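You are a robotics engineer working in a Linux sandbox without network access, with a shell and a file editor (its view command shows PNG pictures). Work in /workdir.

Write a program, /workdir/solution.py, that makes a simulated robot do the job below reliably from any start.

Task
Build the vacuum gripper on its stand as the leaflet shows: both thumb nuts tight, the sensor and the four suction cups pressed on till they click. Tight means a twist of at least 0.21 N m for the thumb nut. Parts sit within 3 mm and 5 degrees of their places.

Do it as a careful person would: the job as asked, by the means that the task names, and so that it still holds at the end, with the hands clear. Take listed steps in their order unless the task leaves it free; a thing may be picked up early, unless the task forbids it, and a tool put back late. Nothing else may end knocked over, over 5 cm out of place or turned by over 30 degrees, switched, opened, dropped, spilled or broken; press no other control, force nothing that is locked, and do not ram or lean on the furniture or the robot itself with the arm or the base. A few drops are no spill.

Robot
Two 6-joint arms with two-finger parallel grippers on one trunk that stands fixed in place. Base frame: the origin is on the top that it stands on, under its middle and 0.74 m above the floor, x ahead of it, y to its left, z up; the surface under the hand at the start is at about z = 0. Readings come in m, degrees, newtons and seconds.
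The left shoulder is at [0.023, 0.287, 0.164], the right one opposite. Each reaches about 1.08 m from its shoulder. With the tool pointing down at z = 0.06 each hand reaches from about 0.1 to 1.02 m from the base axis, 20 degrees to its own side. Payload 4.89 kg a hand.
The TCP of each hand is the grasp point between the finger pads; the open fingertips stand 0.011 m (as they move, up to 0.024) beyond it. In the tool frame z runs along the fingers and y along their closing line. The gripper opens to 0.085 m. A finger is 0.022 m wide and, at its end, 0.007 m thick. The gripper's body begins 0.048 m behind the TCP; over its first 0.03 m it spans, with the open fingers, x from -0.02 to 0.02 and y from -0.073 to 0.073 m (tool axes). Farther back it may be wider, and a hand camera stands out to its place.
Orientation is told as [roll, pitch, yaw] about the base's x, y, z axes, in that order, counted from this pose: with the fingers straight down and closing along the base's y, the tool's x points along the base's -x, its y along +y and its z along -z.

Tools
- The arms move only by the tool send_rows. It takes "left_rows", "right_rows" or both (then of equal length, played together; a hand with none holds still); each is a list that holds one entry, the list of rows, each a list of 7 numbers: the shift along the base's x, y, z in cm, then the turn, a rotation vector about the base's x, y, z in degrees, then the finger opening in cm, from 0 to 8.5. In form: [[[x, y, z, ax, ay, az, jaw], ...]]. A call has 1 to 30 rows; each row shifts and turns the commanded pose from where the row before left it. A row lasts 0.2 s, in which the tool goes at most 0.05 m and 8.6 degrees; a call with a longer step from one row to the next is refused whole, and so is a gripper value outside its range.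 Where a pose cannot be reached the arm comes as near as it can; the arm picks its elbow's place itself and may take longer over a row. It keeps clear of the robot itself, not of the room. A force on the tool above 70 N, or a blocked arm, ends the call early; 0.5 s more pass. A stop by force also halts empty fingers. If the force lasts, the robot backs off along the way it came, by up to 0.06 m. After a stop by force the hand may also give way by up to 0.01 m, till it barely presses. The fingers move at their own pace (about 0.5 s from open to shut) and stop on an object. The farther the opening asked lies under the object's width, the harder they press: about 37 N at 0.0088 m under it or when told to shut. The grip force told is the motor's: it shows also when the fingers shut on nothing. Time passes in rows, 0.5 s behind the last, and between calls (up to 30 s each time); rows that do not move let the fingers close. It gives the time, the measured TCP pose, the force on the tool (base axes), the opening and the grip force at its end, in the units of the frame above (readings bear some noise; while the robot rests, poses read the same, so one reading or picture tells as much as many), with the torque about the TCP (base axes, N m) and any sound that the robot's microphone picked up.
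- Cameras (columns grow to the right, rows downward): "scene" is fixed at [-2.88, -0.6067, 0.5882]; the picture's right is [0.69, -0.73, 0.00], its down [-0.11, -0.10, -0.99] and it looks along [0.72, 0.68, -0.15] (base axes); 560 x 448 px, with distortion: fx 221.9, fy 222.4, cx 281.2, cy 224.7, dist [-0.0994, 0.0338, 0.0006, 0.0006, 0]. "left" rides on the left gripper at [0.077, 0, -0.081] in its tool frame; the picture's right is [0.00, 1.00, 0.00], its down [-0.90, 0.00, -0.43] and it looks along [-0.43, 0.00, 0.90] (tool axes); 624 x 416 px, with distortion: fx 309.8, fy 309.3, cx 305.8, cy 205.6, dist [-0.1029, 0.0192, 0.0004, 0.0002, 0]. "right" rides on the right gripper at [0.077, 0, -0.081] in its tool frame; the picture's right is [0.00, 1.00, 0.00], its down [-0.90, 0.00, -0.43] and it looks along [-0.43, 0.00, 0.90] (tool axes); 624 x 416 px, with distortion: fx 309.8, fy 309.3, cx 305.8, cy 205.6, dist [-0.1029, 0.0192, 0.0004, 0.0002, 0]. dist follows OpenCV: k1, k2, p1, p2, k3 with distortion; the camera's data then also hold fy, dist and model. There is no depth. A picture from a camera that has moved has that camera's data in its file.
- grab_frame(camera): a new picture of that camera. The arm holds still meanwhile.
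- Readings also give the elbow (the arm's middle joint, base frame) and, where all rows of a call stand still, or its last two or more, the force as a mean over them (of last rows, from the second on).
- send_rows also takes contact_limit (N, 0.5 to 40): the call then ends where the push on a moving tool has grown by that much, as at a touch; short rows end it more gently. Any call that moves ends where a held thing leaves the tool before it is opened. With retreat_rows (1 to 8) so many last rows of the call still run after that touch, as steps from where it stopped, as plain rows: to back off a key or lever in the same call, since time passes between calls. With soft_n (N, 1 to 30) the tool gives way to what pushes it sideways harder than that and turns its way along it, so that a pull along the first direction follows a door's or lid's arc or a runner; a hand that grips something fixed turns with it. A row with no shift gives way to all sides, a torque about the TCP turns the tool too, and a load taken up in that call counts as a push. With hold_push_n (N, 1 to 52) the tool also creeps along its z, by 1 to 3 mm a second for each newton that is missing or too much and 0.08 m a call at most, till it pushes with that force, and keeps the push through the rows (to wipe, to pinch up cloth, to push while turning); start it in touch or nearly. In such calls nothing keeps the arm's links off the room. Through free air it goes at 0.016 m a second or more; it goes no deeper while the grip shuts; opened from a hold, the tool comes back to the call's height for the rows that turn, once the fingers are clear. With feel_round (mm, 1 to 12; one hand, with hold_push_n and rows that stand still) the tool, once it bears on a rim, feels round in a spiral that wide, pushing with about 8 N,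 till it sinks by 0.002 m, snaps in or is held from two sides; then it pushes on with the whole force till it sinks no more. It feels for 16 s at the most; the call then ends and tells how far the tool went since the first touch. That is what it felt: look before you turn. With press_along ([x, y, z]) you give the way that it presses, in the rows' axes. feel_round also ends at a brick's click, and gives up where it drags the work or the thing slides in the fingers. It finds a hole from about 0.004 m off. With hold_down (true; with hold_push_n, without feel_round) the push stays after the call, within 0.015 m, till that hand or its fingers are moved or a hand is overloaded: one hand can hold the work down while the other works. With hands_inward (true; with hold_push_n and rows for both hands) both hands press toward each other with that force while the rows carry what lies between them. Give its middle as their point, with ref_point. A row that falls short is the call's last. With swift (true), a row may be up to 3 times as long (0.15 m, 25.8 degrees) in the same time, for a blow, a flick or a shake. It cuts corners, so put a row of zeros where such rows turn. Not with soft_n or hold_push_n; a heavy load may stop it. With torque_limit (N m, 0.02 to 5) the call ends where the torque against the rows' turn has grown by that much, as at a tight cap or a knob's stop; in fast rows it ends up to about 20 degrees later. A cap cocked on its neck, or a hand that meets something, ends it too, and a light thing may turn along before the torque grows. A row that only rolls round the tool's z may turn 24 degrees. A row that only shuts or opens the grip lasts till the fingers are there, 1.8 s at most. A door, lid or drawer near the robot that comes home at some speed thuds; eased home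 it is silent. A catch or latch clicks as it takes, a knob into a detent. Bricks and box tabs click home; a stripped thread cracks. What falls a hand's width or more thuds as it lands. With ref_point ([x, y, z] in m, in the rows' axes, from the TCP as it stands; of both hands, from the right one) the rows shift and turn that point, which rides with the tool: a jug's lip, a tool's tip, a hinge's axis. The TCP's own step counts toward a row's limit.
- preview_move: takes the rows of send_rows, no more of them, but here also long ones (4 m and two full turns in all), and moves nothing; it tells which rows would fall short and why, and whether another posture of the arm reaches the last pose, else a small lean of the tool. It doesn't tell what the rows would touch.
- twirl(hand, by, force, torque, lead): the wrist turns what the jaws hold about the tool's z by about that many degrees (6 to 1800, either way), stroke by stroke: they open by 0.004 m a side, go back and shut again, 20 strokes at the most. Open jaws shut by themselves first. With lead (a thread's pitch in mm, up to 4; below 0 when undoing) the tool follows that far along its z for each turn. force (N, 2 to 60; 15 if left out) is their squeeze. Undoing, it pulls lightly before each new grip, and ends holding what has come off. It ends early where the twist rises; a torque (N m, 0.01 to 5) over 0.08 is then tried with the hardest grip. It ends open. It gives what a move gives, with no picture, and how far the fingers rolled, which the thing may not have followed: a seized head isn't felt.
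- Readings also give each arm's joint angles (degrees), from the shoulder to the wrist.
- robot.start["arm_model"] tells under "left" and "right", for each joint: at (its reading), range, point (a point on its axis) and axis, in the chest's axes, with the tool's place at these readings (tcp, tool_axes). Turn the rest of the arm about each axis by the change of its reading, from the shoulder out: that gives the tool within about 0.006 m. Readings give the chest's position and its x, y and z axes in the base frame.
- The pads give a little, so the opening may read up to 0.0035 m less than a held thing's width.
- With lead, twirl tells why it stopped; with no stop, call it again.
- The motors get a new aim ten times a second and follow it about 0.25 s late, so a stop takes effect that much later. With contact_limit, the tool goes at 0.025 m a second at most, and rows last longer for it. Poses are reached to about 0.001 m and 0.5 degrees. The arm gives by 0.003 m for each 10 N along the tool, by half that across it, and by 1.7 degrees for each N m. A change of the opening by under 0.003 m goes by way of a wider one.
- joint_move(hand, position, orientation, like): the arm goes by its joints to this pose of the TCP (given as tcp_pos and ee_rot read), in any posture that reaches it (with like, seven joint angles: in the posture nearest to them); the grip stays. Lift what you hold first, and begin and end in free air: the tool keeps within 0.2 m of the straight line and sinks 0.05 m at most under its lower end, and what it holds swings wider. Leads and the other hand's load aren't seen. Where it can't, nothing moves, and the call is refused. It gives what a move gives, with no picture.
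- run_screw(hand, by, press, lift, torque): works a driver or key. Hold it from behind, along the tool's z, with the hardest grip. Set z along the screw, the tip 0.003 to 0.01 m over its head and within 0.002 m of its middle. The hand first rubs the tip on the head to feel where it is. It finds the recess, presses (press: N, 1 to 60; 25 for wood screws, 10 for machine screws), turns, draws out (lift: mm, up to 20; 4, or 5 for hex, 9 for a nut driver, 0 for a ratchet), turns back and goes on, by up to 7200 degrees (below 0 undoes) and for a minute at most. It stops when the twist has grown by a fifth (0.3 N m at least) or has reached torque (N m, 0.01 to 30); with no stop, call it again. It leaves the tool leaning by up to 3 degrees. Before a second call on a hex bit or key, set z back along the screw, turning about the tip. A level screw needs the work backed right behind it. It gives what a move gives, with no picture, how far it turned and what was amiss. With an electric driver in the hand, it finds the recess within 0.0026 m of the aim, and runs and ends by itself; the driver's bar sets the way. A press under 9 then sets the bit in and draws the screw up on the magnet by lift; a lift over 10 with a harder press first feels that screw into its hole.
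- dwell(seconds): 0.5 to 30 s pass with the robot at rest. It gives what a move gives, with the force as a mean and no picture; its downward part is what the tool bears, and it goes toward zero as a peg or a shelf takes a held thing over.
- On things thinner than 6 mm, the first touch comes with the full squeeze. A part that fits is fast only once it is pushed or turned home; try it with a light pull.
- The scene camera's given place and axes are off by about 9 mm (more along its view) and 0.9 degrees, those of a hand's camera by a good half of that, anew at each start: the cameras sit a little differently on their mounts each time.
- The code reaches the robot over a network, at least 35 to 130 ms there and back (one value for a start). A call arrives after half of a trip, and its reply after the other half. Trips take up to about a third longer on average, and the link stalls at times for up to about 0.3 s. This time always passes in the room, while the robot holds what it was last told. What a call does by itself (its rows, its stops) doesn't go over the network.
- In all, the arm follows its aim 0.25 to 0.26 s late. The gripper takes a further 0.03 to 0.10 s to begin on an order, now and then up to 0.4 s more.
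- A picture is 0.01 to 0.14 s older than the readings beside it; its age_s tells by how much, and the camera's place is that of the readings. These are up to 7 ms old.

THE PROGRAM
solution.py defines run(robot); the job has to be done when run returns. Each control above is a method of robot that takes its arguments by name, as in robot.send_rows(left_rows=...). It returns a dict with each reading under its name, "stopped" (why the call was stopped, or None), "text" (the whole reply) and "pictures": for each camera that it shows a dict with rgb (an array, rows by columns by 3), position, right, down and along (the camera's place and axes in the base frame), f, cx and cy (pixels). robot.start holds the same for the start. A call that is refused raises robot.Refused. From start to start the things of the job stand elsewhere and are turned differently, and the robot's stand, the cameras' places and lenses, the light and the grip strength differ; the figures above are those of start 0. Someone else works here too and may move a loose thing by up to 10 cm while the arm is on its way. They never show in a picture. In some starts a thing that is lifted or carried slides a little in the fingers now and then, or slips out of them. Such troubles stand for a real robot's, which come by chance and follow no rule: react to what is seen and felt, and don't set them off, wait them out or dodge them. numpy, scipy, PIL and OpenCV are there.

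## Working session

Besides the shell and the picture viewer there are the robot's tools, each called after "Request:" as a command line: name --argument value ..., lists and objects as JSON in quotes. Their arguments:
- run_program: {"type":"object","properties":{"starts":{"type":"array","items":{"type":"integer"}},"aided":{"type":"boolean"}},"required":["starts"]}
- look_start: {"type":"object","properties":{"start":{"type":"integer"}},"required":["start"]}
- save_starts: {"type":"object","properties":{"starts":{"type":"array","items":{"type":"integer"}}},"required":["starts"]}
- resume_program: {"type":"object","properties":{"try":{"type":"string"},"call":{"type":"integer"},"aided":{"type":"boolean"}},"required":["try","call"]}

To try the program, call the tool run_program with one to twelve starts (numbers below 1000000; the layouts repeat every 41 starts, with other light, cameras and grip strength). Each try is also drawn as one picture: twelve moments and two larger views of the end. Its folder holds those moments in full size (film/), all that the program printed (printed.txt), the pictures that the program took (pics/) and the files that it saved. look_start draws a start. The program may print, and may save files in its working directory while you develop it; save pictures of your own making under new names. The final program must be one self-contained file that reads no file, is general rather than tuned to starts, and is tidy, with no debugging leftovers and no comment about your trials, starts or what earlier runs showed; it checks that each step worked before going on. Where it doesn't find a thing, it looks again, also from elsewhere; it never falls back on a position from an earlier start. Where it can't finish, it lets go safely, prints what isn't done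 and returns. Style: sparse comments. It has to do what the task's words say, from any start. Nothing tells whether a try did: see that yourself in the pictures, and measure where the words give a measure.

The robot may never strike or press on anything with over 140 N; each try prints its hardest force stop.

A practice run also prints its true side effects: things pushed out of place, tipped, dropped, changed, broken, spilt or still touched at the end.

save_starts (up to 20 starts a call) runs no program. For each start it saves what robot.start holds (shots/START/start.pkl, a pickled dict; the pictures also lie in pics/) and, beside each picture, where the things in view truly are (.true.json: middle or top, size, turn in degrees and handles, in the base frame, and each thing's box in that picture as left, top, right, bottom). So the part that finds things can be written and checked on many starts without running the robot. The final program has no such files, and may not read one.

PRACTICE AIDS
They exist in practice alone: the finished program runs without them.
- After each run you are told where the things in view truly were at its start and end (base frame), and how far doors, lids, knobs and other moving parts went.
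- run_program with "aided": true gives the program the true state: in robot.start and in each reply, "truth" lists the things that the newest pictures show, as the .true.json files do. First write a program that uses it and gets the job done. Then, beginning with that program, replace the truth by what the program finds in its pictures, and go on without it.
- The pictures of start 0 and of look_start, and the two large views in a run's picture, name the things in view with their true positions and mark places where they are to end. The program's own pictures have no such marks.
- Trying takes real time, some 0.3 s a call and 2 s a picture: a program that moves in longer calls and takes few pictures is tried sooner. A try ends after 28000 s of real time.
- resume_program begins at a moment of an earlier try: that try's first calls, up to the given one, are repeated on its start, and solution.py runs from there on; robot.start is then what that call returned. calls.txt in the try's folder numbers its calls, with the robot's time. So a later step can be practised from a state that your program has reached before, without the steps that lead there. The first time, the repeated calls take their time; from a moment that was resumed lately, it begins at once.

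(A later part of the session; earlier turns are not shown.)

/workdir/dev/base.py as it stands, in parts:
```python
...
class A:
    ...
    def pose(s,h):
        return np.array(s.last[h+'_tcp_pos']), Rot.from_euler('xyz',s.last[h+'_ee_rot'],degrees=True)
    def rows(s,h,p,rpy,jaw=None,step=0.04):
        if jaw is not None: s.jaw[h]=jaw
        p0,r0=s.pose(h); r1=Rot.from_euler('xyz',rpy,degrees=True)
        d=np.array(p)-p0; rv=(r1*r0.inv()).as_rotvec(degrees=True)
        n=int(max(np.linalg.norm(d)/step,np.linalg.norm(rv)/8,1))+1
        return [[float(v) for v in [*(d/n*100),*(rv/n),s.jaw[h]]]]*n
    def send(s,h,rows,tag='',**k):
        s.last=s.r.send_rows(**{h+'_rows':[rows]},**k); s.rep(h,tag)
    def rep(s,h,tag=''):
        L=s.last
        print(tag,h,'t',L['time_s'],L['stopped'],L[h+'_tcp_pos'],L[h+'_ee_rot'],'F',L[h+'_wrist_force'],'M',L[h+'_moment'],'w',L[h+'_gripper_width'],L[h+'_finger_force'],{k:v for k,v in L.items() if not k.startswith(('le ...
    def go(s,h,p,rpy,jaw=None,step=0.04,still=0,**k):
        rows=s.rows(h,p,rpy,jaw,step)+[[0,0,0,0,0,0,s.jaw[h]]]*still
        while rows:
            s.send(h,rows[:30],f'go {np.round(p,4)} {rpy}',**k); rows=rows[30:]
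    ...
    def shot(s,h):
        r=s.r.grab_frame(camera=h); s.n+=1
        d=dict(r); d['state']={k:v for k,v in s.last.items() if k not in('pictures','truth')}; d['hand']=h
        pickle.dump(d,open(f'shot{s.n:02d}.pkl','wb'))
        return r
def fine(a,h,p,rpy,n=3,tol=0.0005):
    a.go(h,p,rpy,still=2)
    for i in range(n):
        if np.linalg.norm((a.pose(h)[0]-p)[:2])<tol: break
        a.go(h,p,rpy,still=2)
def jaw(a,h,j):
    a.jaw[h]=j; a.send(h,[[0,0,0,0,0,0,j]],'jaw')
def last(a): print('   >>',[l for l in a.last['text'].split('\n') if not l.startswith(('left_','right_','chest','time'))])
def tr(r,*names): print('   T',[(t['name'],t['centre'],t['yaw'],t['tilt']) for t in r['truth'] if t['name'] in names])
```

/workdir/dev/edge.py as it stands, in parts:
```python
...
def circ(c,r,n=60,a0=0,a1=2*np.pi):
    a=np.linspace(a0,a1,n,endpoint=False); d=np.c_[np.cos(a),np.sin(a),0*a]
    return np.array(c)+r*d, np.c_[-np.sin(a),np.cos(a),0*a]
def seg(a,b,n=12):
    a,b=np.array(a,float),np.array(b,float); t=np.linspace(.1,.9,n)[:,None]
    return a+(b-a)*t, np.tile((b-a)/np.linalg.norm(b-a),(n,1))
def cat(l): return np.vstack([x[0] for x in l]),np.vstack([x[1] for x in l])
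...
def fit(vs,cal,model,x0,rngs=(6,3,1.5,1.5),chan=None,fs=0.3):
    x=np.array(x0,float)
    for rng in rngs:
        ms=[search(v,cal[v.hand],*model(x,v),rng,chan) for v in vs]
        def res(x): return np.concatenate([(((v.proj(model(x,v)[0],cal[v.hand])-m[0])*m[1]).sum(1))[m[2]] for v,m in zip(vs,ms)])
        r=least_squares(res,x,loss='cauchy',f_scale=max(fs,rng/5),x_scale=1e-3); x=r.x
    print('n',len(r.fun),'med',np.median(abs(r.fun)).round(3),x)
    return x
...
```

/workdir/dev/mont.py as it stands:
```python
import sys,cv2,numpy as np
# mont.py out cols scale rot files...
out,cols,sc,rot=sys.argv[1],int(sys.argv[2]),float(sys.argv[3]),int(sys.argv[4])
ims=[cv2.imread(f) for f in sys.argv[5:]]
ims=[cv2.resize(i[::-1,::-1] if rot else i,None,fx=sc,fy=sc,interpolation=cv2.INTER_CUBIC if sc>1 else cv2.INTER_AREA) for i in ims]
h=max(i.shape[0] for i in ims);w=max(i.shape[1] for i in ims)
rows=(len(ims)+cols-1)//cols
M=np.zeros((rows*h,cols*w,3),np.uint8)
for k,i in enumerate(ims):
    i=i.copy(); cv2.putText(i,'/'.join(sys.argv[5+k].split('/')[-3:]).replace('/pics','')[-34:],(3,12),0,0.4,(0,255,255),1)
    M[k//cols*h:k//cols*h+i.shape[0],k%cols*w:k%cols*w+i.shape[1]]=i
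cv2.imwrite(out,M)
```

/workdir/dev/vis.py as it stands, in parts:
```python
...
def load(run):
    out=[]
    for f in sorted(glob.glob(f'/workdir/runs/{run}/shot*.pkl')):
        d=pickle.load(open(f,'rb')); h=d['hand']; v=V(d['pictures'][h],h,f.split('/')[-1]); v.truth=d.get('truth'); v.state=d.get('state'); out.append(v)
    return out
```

View /workdir/pics/a.png

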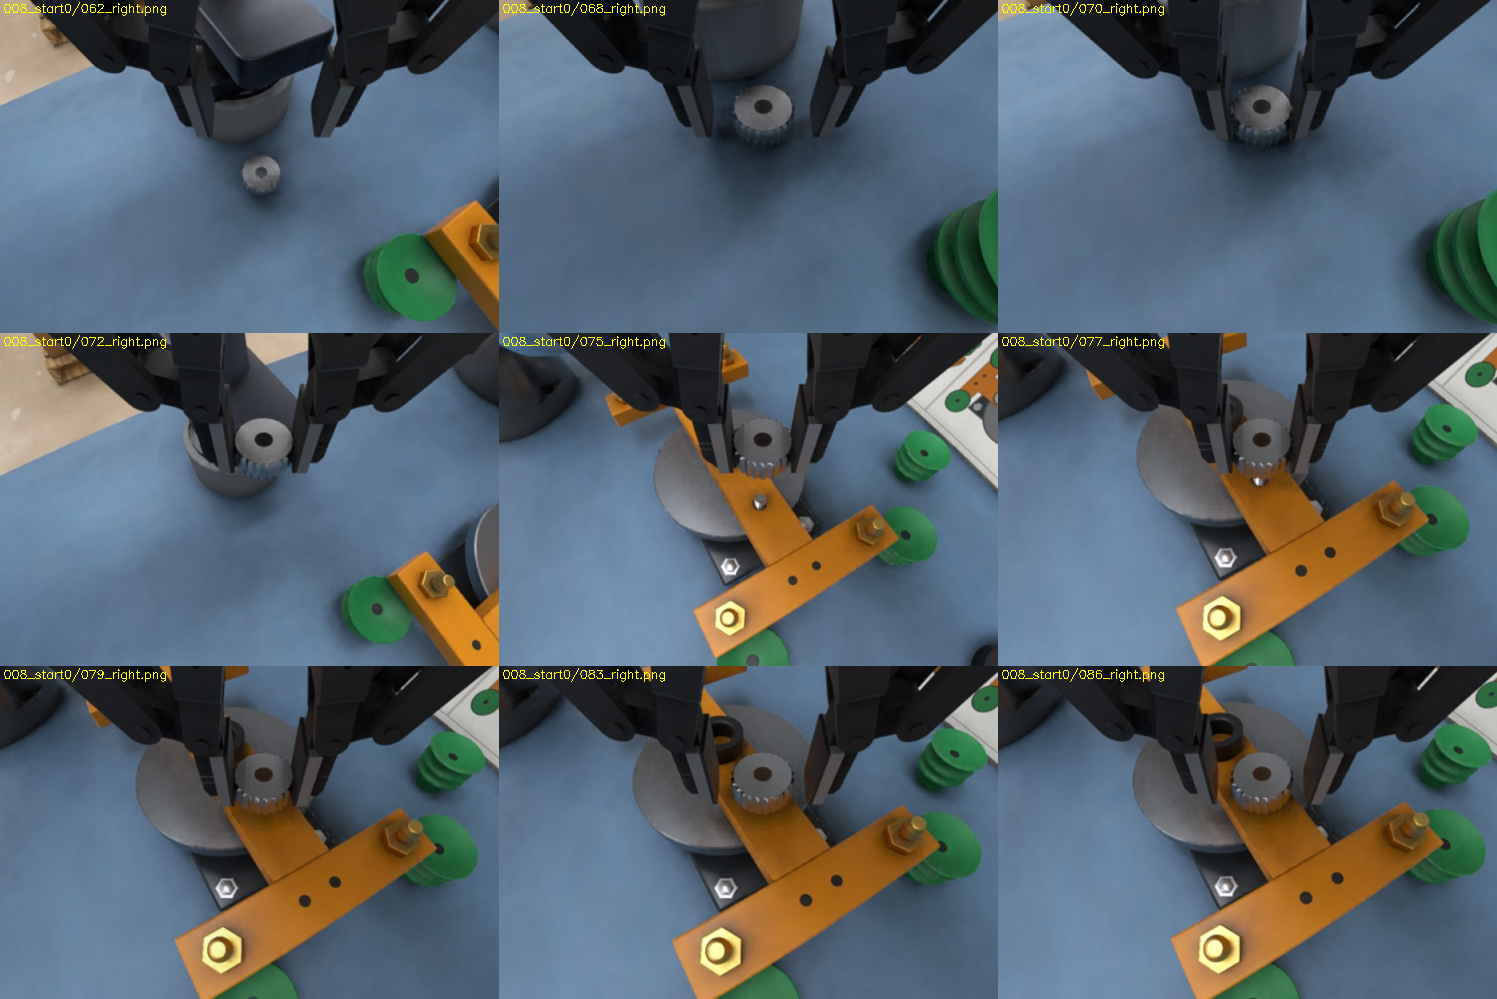

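```bash
cd /workdir/dev; cat > m4.py <<'E'
from edge import *
vs=load('008_start0'); cal=pickle.load(open('cal0.pkl','rb')); cal={k:v[:6] for k,v in cal.items()}
for v in vs[7:]:
    def m(x,v):
        R=Rot.from_rotvec([0,0,x[2]]).as_matrix()
        X,T=cat([circ([-.105,s*.009,0],.0024,12) for s in(-1,1)]+[seg([-.12,-.07,0],[-.12,.07,0]),seg([-.09,-.07,0],[-.09,-.03,0]),seg([-.09,.07,0],[-.09,.03,0]),seg([-.12,.07,0],[-.09,.07,0])])
        return X@R.T+[x[0],x[1],.062],T@R.T
    x=fit([v],cal,m,[.2444,.1495,np.pi/2],rngs=(3,2,1.5),chan=[1,0,0]); print(np.degrees(x[2]))
v=load('005_start0')[9]
def m(x,v):
    R=Rot.from_rotvec([0,0,x[2]]).as_matrix()
    X,T=cat([circ([t*.105,s*.009,0],.0024,12) for s in(-1,1) for t in(-1,1)]);return X@R.T+[x[0],x[1],.062],T@R.T
x=fit([v],cal,m,[.2444,.1495,np.pi/2],rngs=(3,2,1.5),chan=[1,0,0]); print(np.degrees(x[2]))
for v in vs[7:]:
    fit([v],cal,lambda x,v:cat([circ(x[:3],.0042,20),circ(x[:3],.0135,20)]),[.2452,.1003,v.state['right_tcp_pos'][2]-.01],rngs=(4,2,1.5))
E
python3 m4.py; cd ..; tail -3 runs/008_start0/calls.txt
```

```text
n 62 med 0.203 [0.2446 0.1494 1.5713]
90.02646077408566
n 62 med 0.181 [0.2446 0.1494 1.5716]
90.04766458872938
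n 61 med 0.17 [0.2446 0.1493 1.5718]
90.05476945996054
n 49 med 0.189 [0.244  0.1496 1.5734]
90.14636096351735
n 47 med 0.14 [0.2447 0.1498 1.5666]
89.75807071157074
n 48 med 0.256 [0.2445 0.1499 1.5677]
89.8236558917712
n 40 med 0.197 [0.2451 0.1004 0.0858]
n 40 med 0.156 [0.2451 0.1003 0.0835]
n 40 med 0.156 [0.2452 0.1003 0.081 ]
n 38 med 0.139 [0.2448 0.1003 0.0806]
n 38 med 0.153 [0.2452 0.1004 0.0806]
74 238.7 s grab_frame
75 249.7 s twirl
76 249.8 s grab_frame
```

```bash
cd /workdir; cat dev/base.py - > solution.py <<'E'
def run(robot):
    a=A(robot); h='right'; a.jaw[h]=4.4
    p,r=a.pose(h); a.go(h,[0.2452,0.1003,0.090],[0,0,60],still=1)
    jaw(a,h,0)
    for i in range(8):
        a.send(h,[[0,0,0,0,0,-1.5,0]]+[[0,0,0,0,0,0,0]]*3,'turn'); r=a.shot(h); tr(r,'thumb nut')
        if a.last[h+'_moment'][2]>0.33: break
    jaw(a,h,4.5); r=a.shot(h); tr(r,'thumb nut')
    a.go(h,[0.2452,0.1003,0.16],[0,0,60])
    for N,zg,S,z0,j in (([0.4474,-0.1821],0.036,[0.2445,0.1495],0.115,4.5),([0.3389,0.0275],0.034,[0.2445+.0525,0.1495-.105],0.12,6.5)):
        a.go(h,[*N,0.16],[0,0,20],jaw=j)
        a.go(h,[*N,0.08],[0,0,20],still=2); a.shot(h)
        fine(a,h,[*N,zg],[0,0,20]); a.shot(h)
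        jaw(a,h,0); a.shot(h)
        a.go(h,[*N,0.16],[0,0,20],still=2); a.shot(h)
        a.go(h,[*S,0.16],[0,0,10],still=2); a.shot(h)
        fine(a,h,[*S,z0],[0,0,10]); a.shot(h)
        a.send(h,[[0,0,-0.1,0,0,0,0]]*25,'down',contact_limit=5); last(a); a.shot(h)
        for i in range(14):
            a.send(h,[[0,0,-0.1,0,0,0,0]]+[[0,0,0,0,0,0,0]]*2,'push'); 
            if 'click' in a.last['text']: last(a)
            if a.last[h+'_wrist_force'][2]>35: break
        r=a.shot(h); tr(r,'carton sensor','suction cup')
        for i in range(3): a.send(h,[[0,0,0.4,0,0,0,0]]+[[0,0,0,0,0,0,0]]*2,'pull')
        jaw(a,h,j)
        a.go(h,[*S,0.17],[0,0,10],still=2); r=a.shot(h); tr(r,'carton sensor','suction cup')
E
```

```text
(no output)
```

Request:
resume_program --try "008_start0" --call 76 --aided true

```text
start 0: the program ran to its end; ended at 346 s after 87 calls; force stops 0; side effects: none; picture: runs/009_start0/film.png
truly, at the start (base frame, m): gripper frame middle [0.353, 0.29, 0.017], turned 106.0 degrees; carton sensor middle [0.447, -0.182, 0.019], turned 107.0 degrees; suction cup middle [0.442, -0.288, 0.021], turned -164.0 degrees; suction cup middle [0.417, 0.077, 0.021], turned -119.0 degrees; leaflet middle [0.59, 0.177, 0.133], turned -90.0 degrees; parts bin middle [0.625, -0.31, 0.038], turned -92.0 degrees; parts bin middle [0.625, -0.45, 0.038], turned -87.0 degrees
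truly, at the end (base frame, m): gripper frame middle [0.244, 0.149, 0.063], turned 90.0 degrees; thumb nut middle [0.245, 0.1, 0.071], turned -101.0 degrees; carton sensor middle [0.245, 0.149, 0.081], turned 96.0 degrees; suction cup middle [0.442, -0.288, 0.021], turned -164.0 degrees; suction cup middle [0.296, 0.044, 0.089], turned -106.0 degrees; suction cup middle [0.417, 0.077, 0.021], turned -119.0 degrees; suction cup middle [0.19, 0.014, 0.021], turned -29.0 degrees; sensor rest middle [0.35, -0.11, 0.007], turned -90.0 degrees; leaflet middle [0.59, 0.177, 0.133], turned -90.0 degrees
ush right t 328.2 None [0.2967, 0.0442, 0.1031] [0.6, 0.1, 10.2] F [1.6, -1.4, 11.1] M [0.29, 0.14, -0.07] w 0.0451 36.3 {}
push right t 329.4 None [0.2967, 0.0442, 0.1031] [0.6, 0.1, 10.2] F [-0.1, -2.2, 12.6] M [0.09, 0.05, -0.04] w 0.0451 36.8 {}
push right t 330.6 None [0.2967, 0.0442, 0.1031] [0.6, 0.0, 10.2] F [0.3, -0.3, 13.0] M [0.12, 0.06, -0.03] w 0.0451 36.5 {}
push right t 331.8 None [0.2967, 0.0442, 0.1031] [0.6, 0.0, 10.2] F [0.3, -2.0, 17.0] M [0.04, 0.06, 0.01] w 0.0451 36.4 {}
push right t 332.9 None [0.2967, 0.0442, 0.1031] [0.6, 0.0, 10.1] F [0.1, -2.3, 17.4] M [0.14, 0.04, 0.0] w 0.0451 36.9 {}
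push right t 334.1 None [0.2968, 0.0442, 0.1031] [0.6, 0.0, 10.1] F [-0.7, -2.2, 18.4] M [0.1, 0.04, -0.01] w 0.0451 37.1 {}
push right t 335.3 None [0.2968, 0.0442, 0.1031] [0.6, -0.1, 10.1] F [-1.4, -3.4, 21.7] M [0.08, 0.02, 0.0] w 0.0451 36.4 {}
push right t 336.5 None [0.2968, 0.0442, 0.103] [0.5, -0.1, 10.1] F [-1.3, -3.6, 24.1] M [0.0, -0.02, -0.05] w 0.0451 36.4 {}
push right t 337.7 None [0.2969, 0.0443, 0.1024] [0.5, -0.1, 10.0] F [-2.3, -4.3, 25.9] M [0.01, -0.02, -0.1] w 0.0451 36.7 {}
push right t 338.8 None [0.2969, 0.0442, 0.1018] [0.5, -0.1, 10.0] F [-2.6, -3.9, 25.4] M [-0.03, -0.01, -0.09] w 0.0451 36.8 {}
push right t 340.0 None [0.2969, 0.0442, 0.1016] [0.3, -0.2, 10.0] F [0.4, -6.2, 26.8] M [-0.04, 0.02, -0.08] w 0.0457 36.1 {}
   T [('carton sensor', [0.245, 0.149, 0.081], 96.0, 0), ('suction cup', [0.296, 0.044, 0.089], -106.0, 0), ('suction cup', [0.417, 0.077, 0.021], -119.0, 0), ('suction cup', [0.19, 0.014, 0.021], -29.0, 0)]
pull right t 341.3 None [0.2969, 0.0442, 0.1017] [0.1, -0.1, 10.0] F [1.0, -4.4, 18.2] M [-0.15, 0.0, -0.05] w 0.0452 36.8 {}
pull right t 342.4 None [0.2969, 0.0442, 0.1017] [0.1, 0.0, 10.0] F [2.3, -1.7, 10.8] M [-0.12, -0.03, -0.04] w 0.0452 36.5 {}
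pull right t 343.6 None [0.2969, 0.0442, 0.1017] [0.1, 0.1, 10.1] F [2.6, -2.2, 1.0] M [-0.06, 0.0, -0.03] w 0.0452 36.4 {}
jaw right t 344.6 None [0.2962, 0.0447, 0.1015] [0.1, 0.1, 10.0] F [0.8, 0.1, -0.9] M [-0.03, -0.03, -0.01] w 0.0655 0.0 {}
go [0.297  0.0445 0.17  ] [0, 0, 10] right t 346.0 None [0.2964, 0.0442, 0.1701] [0.1, 0.1, 10.0] F [0.1, 0.7, 1.4] M [0.0, 0.0, 0.0] w 0.0655 0.0 {}
   T [('carton sensor', [0.245, 0.149, 0.081], 96.0, 0), ('suction cup', [0.442, -0.288, 0.021], -164.0, 0), ('suction cup', [0.296, 0.044, 0.089], -106.0, 0), ('suction cup', [0.417, 0.077, 0.021], -119.0, 0), ('suction cup', [0.19, 0.014, 0.021], -29.0, 0)]
```

```bash
cd /workdir; cat runs/009_start0/printed.txt | grep -v "^go\|^   T.*cup" | cut -c1-200 | head -62; P=runs/009_start0/pics; python3 dev/mont.py pics/a.png 4 0.6 1 $(ls $P/*right.png | tail -18 | sed '5d;14d')
```

```text
jaw right t 252.8 None [0.2452, 0.1002, 0.0909] [0.0, 0.0, 60.1] F [0.1, -0.6, -0.3] M [-0.22, -0.18, 0.2] w 0.0295 36.9 {}
turn right t 254.2 None [0.2452, 0.1002, 0.0909] [0.0, 0.0, 58.9] F [0.5, -0.1, -0.1] M [-0.19, -0.1, 0.35] w 0.0295 36.7 {}
   T [('thumb nut', [0.245, 0.1, 0.071], -102.0, 0)]
jaw right t 255.3 None [0.2452, 0.1002, 0.0908] [0.0, 0.0, 58.3] F [0.4, 0.0, 0.1] M [-0.05, 0.01, -0.02] w 0.0457 0.0 {}
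   T [('thumb nut', [0.245, 0.1, 0.071], -102.0, 0)]
jaw right t 264.4 None [0.447, -0.182, 0.0356] [0.0, -0.2, 20.1] F [0.3, 0.7, -0.4] M [-0.02, -0.04, 0.01] w 0.0248 36.7 {}
down right t 279.6 stopped in row 20 (right hand): the force on the tool changed by as much as was asked; the commanded pose now lies on the row's line, as far along as the tool got [0.244, 0.149, 0.0
   >> ["right joints allow a turn about the tool's z of: [120.0, -220.0]", "stopped in row 20 (right hand): the force on the tool changed by as much as was asked; the commanded pose now lies on the ro
push right t 280.8 None [0.2441, 0.1491, 0.0988] [0.2, -0.2, 10.0] F [0.4, 0.9, 2.4] M [0.03, 0.04, 0.03] w 0.0248 36.8 {}
push right t 282.0 None [0.2441, 0.149, 0.0979] [0.1, -0.1, 10.0] F [-1.0, -0.6, 3.0] M [-0.05, 0.01, 0.03] w 0.0248 37.0 {}
push right t 283.2 None [0.2441, 0.149, 0.0979] [0.1, -0.1, 10.0] F [-0.3, -1.7, 6.5] M [-0.13, -0.02, -0.02] w 0.0248 36.6 {}
push right t 284.4 None [0.2441, 0.149, 0.0979] [0.1, -0.2, 10.0] F [-1.1, -2.0, 7.9] M [-0.15, 0.03, 0.0] w 0.0248 37.0 {}
push right t 285.6 None [0.2441, 0.149, 0.0979] [0.1, -0.2, 10.0] F [-0.9, -1.5, 9.9] M [-0.17, 0.05, -0.02] w 0.0248 36.8 {}
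push right t 286.7 None [0.2442, 0.1491, 0.0979] [0.0, 0.0, 10.0] F [-3.3, -4.8, 13.7] M [-0.06, 0.12, 0.01] w 0.0248 37.2 {}
push right t 287.9 None [0.2441, 0.1491, 0.0979] [0.0, -0.1, 10.0] F [-2.0, -3.2, 14.9] M [-0.11, 0.04, -0.01] w 0.0248 36.8 {}
push right t 289.1 None [0.2442, 0.1491, 0.0979] [0.0, 0.0, 10.0] F [-4.6, -7.7, 17.8] M [-0.11, 0.13, 0.01] w 0.0248 37.3 {}
push right t 290.3 None [0.2442, 0.1491, 0.0979] [0.0, 0.0, 10.0] F [-4.5, -8.0, 22.6] M [-0.19, 0.13, 0.0] w 0.0248 36.1 {}
push right t 291.5 None [0.2442, 0.1491, 0.0979] [0.0, 0.0, 10.0] F [-5.3, -8.4, 22.6] M [-0.14, 0.12, -0.04] w 0.0248 36.8 {}
push right t 292.6 None [0.2442, 0.1491, 0.0979] [0.0, 0.0, 10.0] F [-4.9, -8.6, 24.9] M [-0.16, 0.12, 0.06] w 0.0248 36.8 {}
push right t 293.8 None [0.2442, 0.1491, 0.0979] [0.0, 0.0, 10.0] F [-6.0, -9.5, 27.9] M [-0.21, 0.15, -0.02] w 0.0248 36.6 {}
push right t 295.0 None [0.2442, 0.1491, 0.0979] [0.0, 0.0, 10.0] F [-5.1, -9.1, 30.7] M [-0.21, 0.15, -0.01] w 0.0248 36.4 {}
push right t 296.2 None [0.2441, 0.1491, 0.0978] [0.0, -0.1, 10.0] F [-4.4, -8.6, 31.2] M [-0.22, 0.1, -0.02] w 0.0248 36.6 {}
pull right t 297.5 None [0.2441, 0.1491, 0.0979] [0.0, -0.1, 10.0] F [-2.6, -5.0, 21.7] M [-0.15, 0.07, -0.01] w 0.0248 36.7 {}
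pull right t 298.6 None [0.2441, 0.1491, 0.0979] [0.0, -0.1, 10.0] F [-1.9, -3.2, 12.6] M [-0.09, 0.05, -0.01] w 0.0248 36.6 {}
pull right t 299.8 None [0.2445, 0.1487, 0.0979] [0.1, 0.0, 10.0] F [-1.8, 1.3, 3.1] M [-0.04, 0.01, 0.01] w 0.0248 36.8 {}
jaw right t 301.2 None [0.2445, 0.1486, 0.0978] [0.0, -0.1, 10.0] F [-0.1, 0.3, 0.3] M [0.01, 0.01, -0.03] w 0.045 0.0 {}
jaw right t 312.8 None [0.338, 0.0275, 0.0353] [0.0, 0.0, 20.5] F [6.9, 2.3, 2.4] M [-0.04, 0.18, -0.21] w 0.0451 37.0 {}
down right t 323.4 stopped in row 19 (right hand): the force on the tool changed by as much as was asked; the commanded pose now lies on the row's line, as far along as the tool got [0.2967, 0.0443, 0
   >> ["right joints allow a turn about the tool's z of: [130.0, -210.0]", 'heard: snap', "stopped in row 19 (right hand): the force on the tool changed by as much as was asked; the commanded pose now
push right t 324.7 None [0.2967, 0.0442, 0.1032] [0.9, 0.2, 10.2] F [1.9, 3.1, -2.0] M [0.24, -0.01, 0.03] w 0.0451 37.0 {}
push right t 325.9 None [0.2967, 0.0443, 0.1032] [0.7, 0.1, 10.1] F [4.7, -2.2, 3.9] M [0.51, 0.19, 0.02] w 0.0451 36.3 {}
push right t 327.0 None [0.2967, 0.0442, 0.1031] [0.7, 0.1, 10.2] F [2.1, 2.3, 6.3] M [0.1, 0.01, -0.03] w 0.0451 37.0 {}
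push right t 328.2 None [0.2967, 0.0442, 0.1031] [0.6, 0.1, 10.2] F [1.6, -1.4, 11.1] M [0.29, 0.14, -0.07] w 0.0451 36.3 {}
push right t 329.4 None [0.2967, 0.0442, 0.1031] [0.6, 0.1, 10.2] F [-0.1, -2.2, 12.6] M [0.09, 0.05, -0.04] w 0.0451 36.8 {}
push right t 330.6 None [0.2967, 0.0442, 0.1031] [0.6, 0.0, 10.2] F [0.3, -0.3, 13.0] M [0.12, 0.06, -0.03] w 0.0451 36.5 {}
push right t 331.8 None [0.2967, 0.0442, 0.1031] [0.6, 0.0, 10.2] F [0.3, -2.0, 17.0] M [0.04, 0.06, 0.01] w 0.0451 36.4 {}
push right t 332.9 None [0.2967, 0.0442, 0.1031] [0.6, 0.0, 10.1] F [0.1, -2.3, 17.4] M [0.14, 0.04, 0.0] w 0.0451 36.9 {}
push right t 334.1 None [0.2968, 0.0442, 0.1031] [0.6, 0.0, 10.1] F [-0.7, -2.2, 18.4] M [0.1, 0.04, -0.01] w 0.0451 37.1 {}
push right t 335.3 None [0.2968, 0.0442, 0.1031] [0.6, -0.1, 10.1] F [-1.4, -3.4, 21.7] M [0.08, 0.02, 0.0] w 0.0451 36.4 {}
push right t 336.5 None [0.2968, 0.0442, 0.103] [0.5, -0.1, 10.1] F [-1.3, -3.6, 24.1] M [0.0, -0.02, -0.05] w 0.0451 36.4 {}
push right t 337.7 None [0.2969, 0.0443, 0.1024] [0.5, -0.1, 10.0] F [-2.3, -4.3, 25.9] M [0.01, -0.02, -0.1] w 0.0451 36.7 {}
push right t 338.8 None [0.2969, 0.0442, 0.1018] [0.5, -0.1, 10.0] F [-2.6, -3.9, 25.4] M [-0.03, -0.01, -0.09] w 0.0451 36.8 {}
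push right t 340.0 None [0.2969, 0.0442, 0.1016] [0.3, -0.2, 10.0] F [0.4, -6.2, 26.8] M [-0.04, 0.02, -0.08] w 0.0457 36.1 {}
pull right t 341.3 None [0.2969, 0.0442, 0.1017] [0.1, -0.1, 10.0] F [1.0, -4.4, 18.2] M [-0.15, 0.0, -0.05] w 0.0452 36.8 {}
pull right t 342.4 None [0.2969, 0.0442, 0.1017] [0.1, 0.0, 10.0] F [2.3, -1.7, 10.8] M [-0.12, -0.03, -0.04] w 0.0452 36.5 {}
pull right t 343.6 None [0.2969, 0.0442, 0.1017] [0.1, 0.1, 10.1] F [2.6, -2.2, 1.0] M [-0.06, 0.0, -0.03] w 0.0452 36.4 {}
jaw right t 344.6 None [0.2962, 0.0447, 0.1015] [0.1, 0.1, 10.0] F [0.8, 0.1, -0.9] M [-0.03, -0.03, -0.01] w 0.0655 0.0 {}
```

View /workdir/pics/a.png

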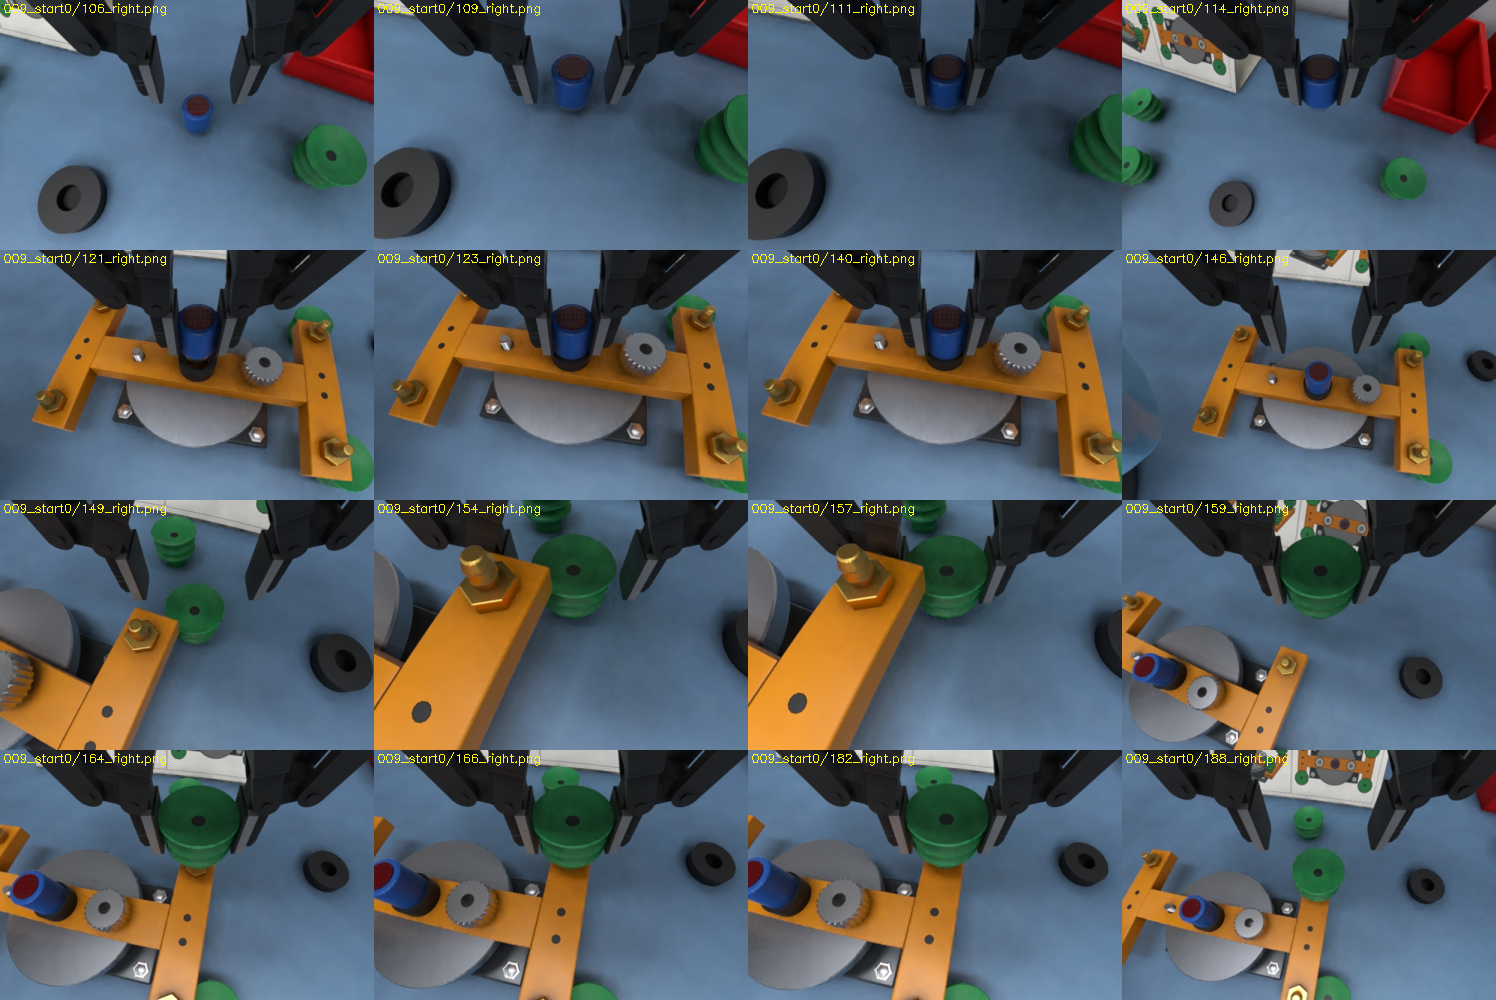

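```bash
cd /workdir; grep -o "^[a-z]* right t [0-9.]*\|'heard.*" runs/009_start0/printed.txt | grep -B1 heard; cat dev/base.py - > solution.py <<'E'
def both(a,L,R):
    rl=a.rows('left',*L); rr=a.rows('right',*R); n=max(len(rl),len(rr))+2
    z=[0,0,0,0,0,0,8.5]; rl+= [z]*(n-len(rl)); rr+=[z]*(n-len(rr))
    a.last=a.r.send_rows(left_rows=[rl],right_rows=[rr]); a.rep('left'); a.rep('right')
def run(robot):
    a=A(robot)
    pl=a.pose('left')[0]; pr=a.pose('right')[0]
    both(a,([pl[0],pl[1],0.42],[0,0,0]),([pr[0],pr[1],0.42],[0,0,0]))
    both(a,([0.40,0.38,0.42],[0,20,0]),([0.40,-0.50,0.42],[0,20,0])); a.shot('left'); a.shot('right')
    both(a,([0.30,0.14,0.42],[0,25,0]),([0.40,-0.60,0.42],[0,20,0])); a.shot('left')
    both(a,([0.40,0.55,0.42],[0,20,0]),([0.30,-0.16,0.42],[0,25,0])); a.shot('right')
    both(a,([0.40,0.55,0.42],[0,20,0]),([0.42,-0.16,0.42],[0,15,0])); r=a.shot('right')
E
```

```text
down right t 323.4
'heard': 'snap', 'stopped in row 19 (right hand)': "the force on the tool changed by as much as was asked; the commanded pose now lies on the row's line, as far along as the tool got"}
'heard: snap', "stopped in row 19 (right hand): the force on the tool changed by as much as was asked; the commanded pose now lies on the row's line, as far along as the tool got"]
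```

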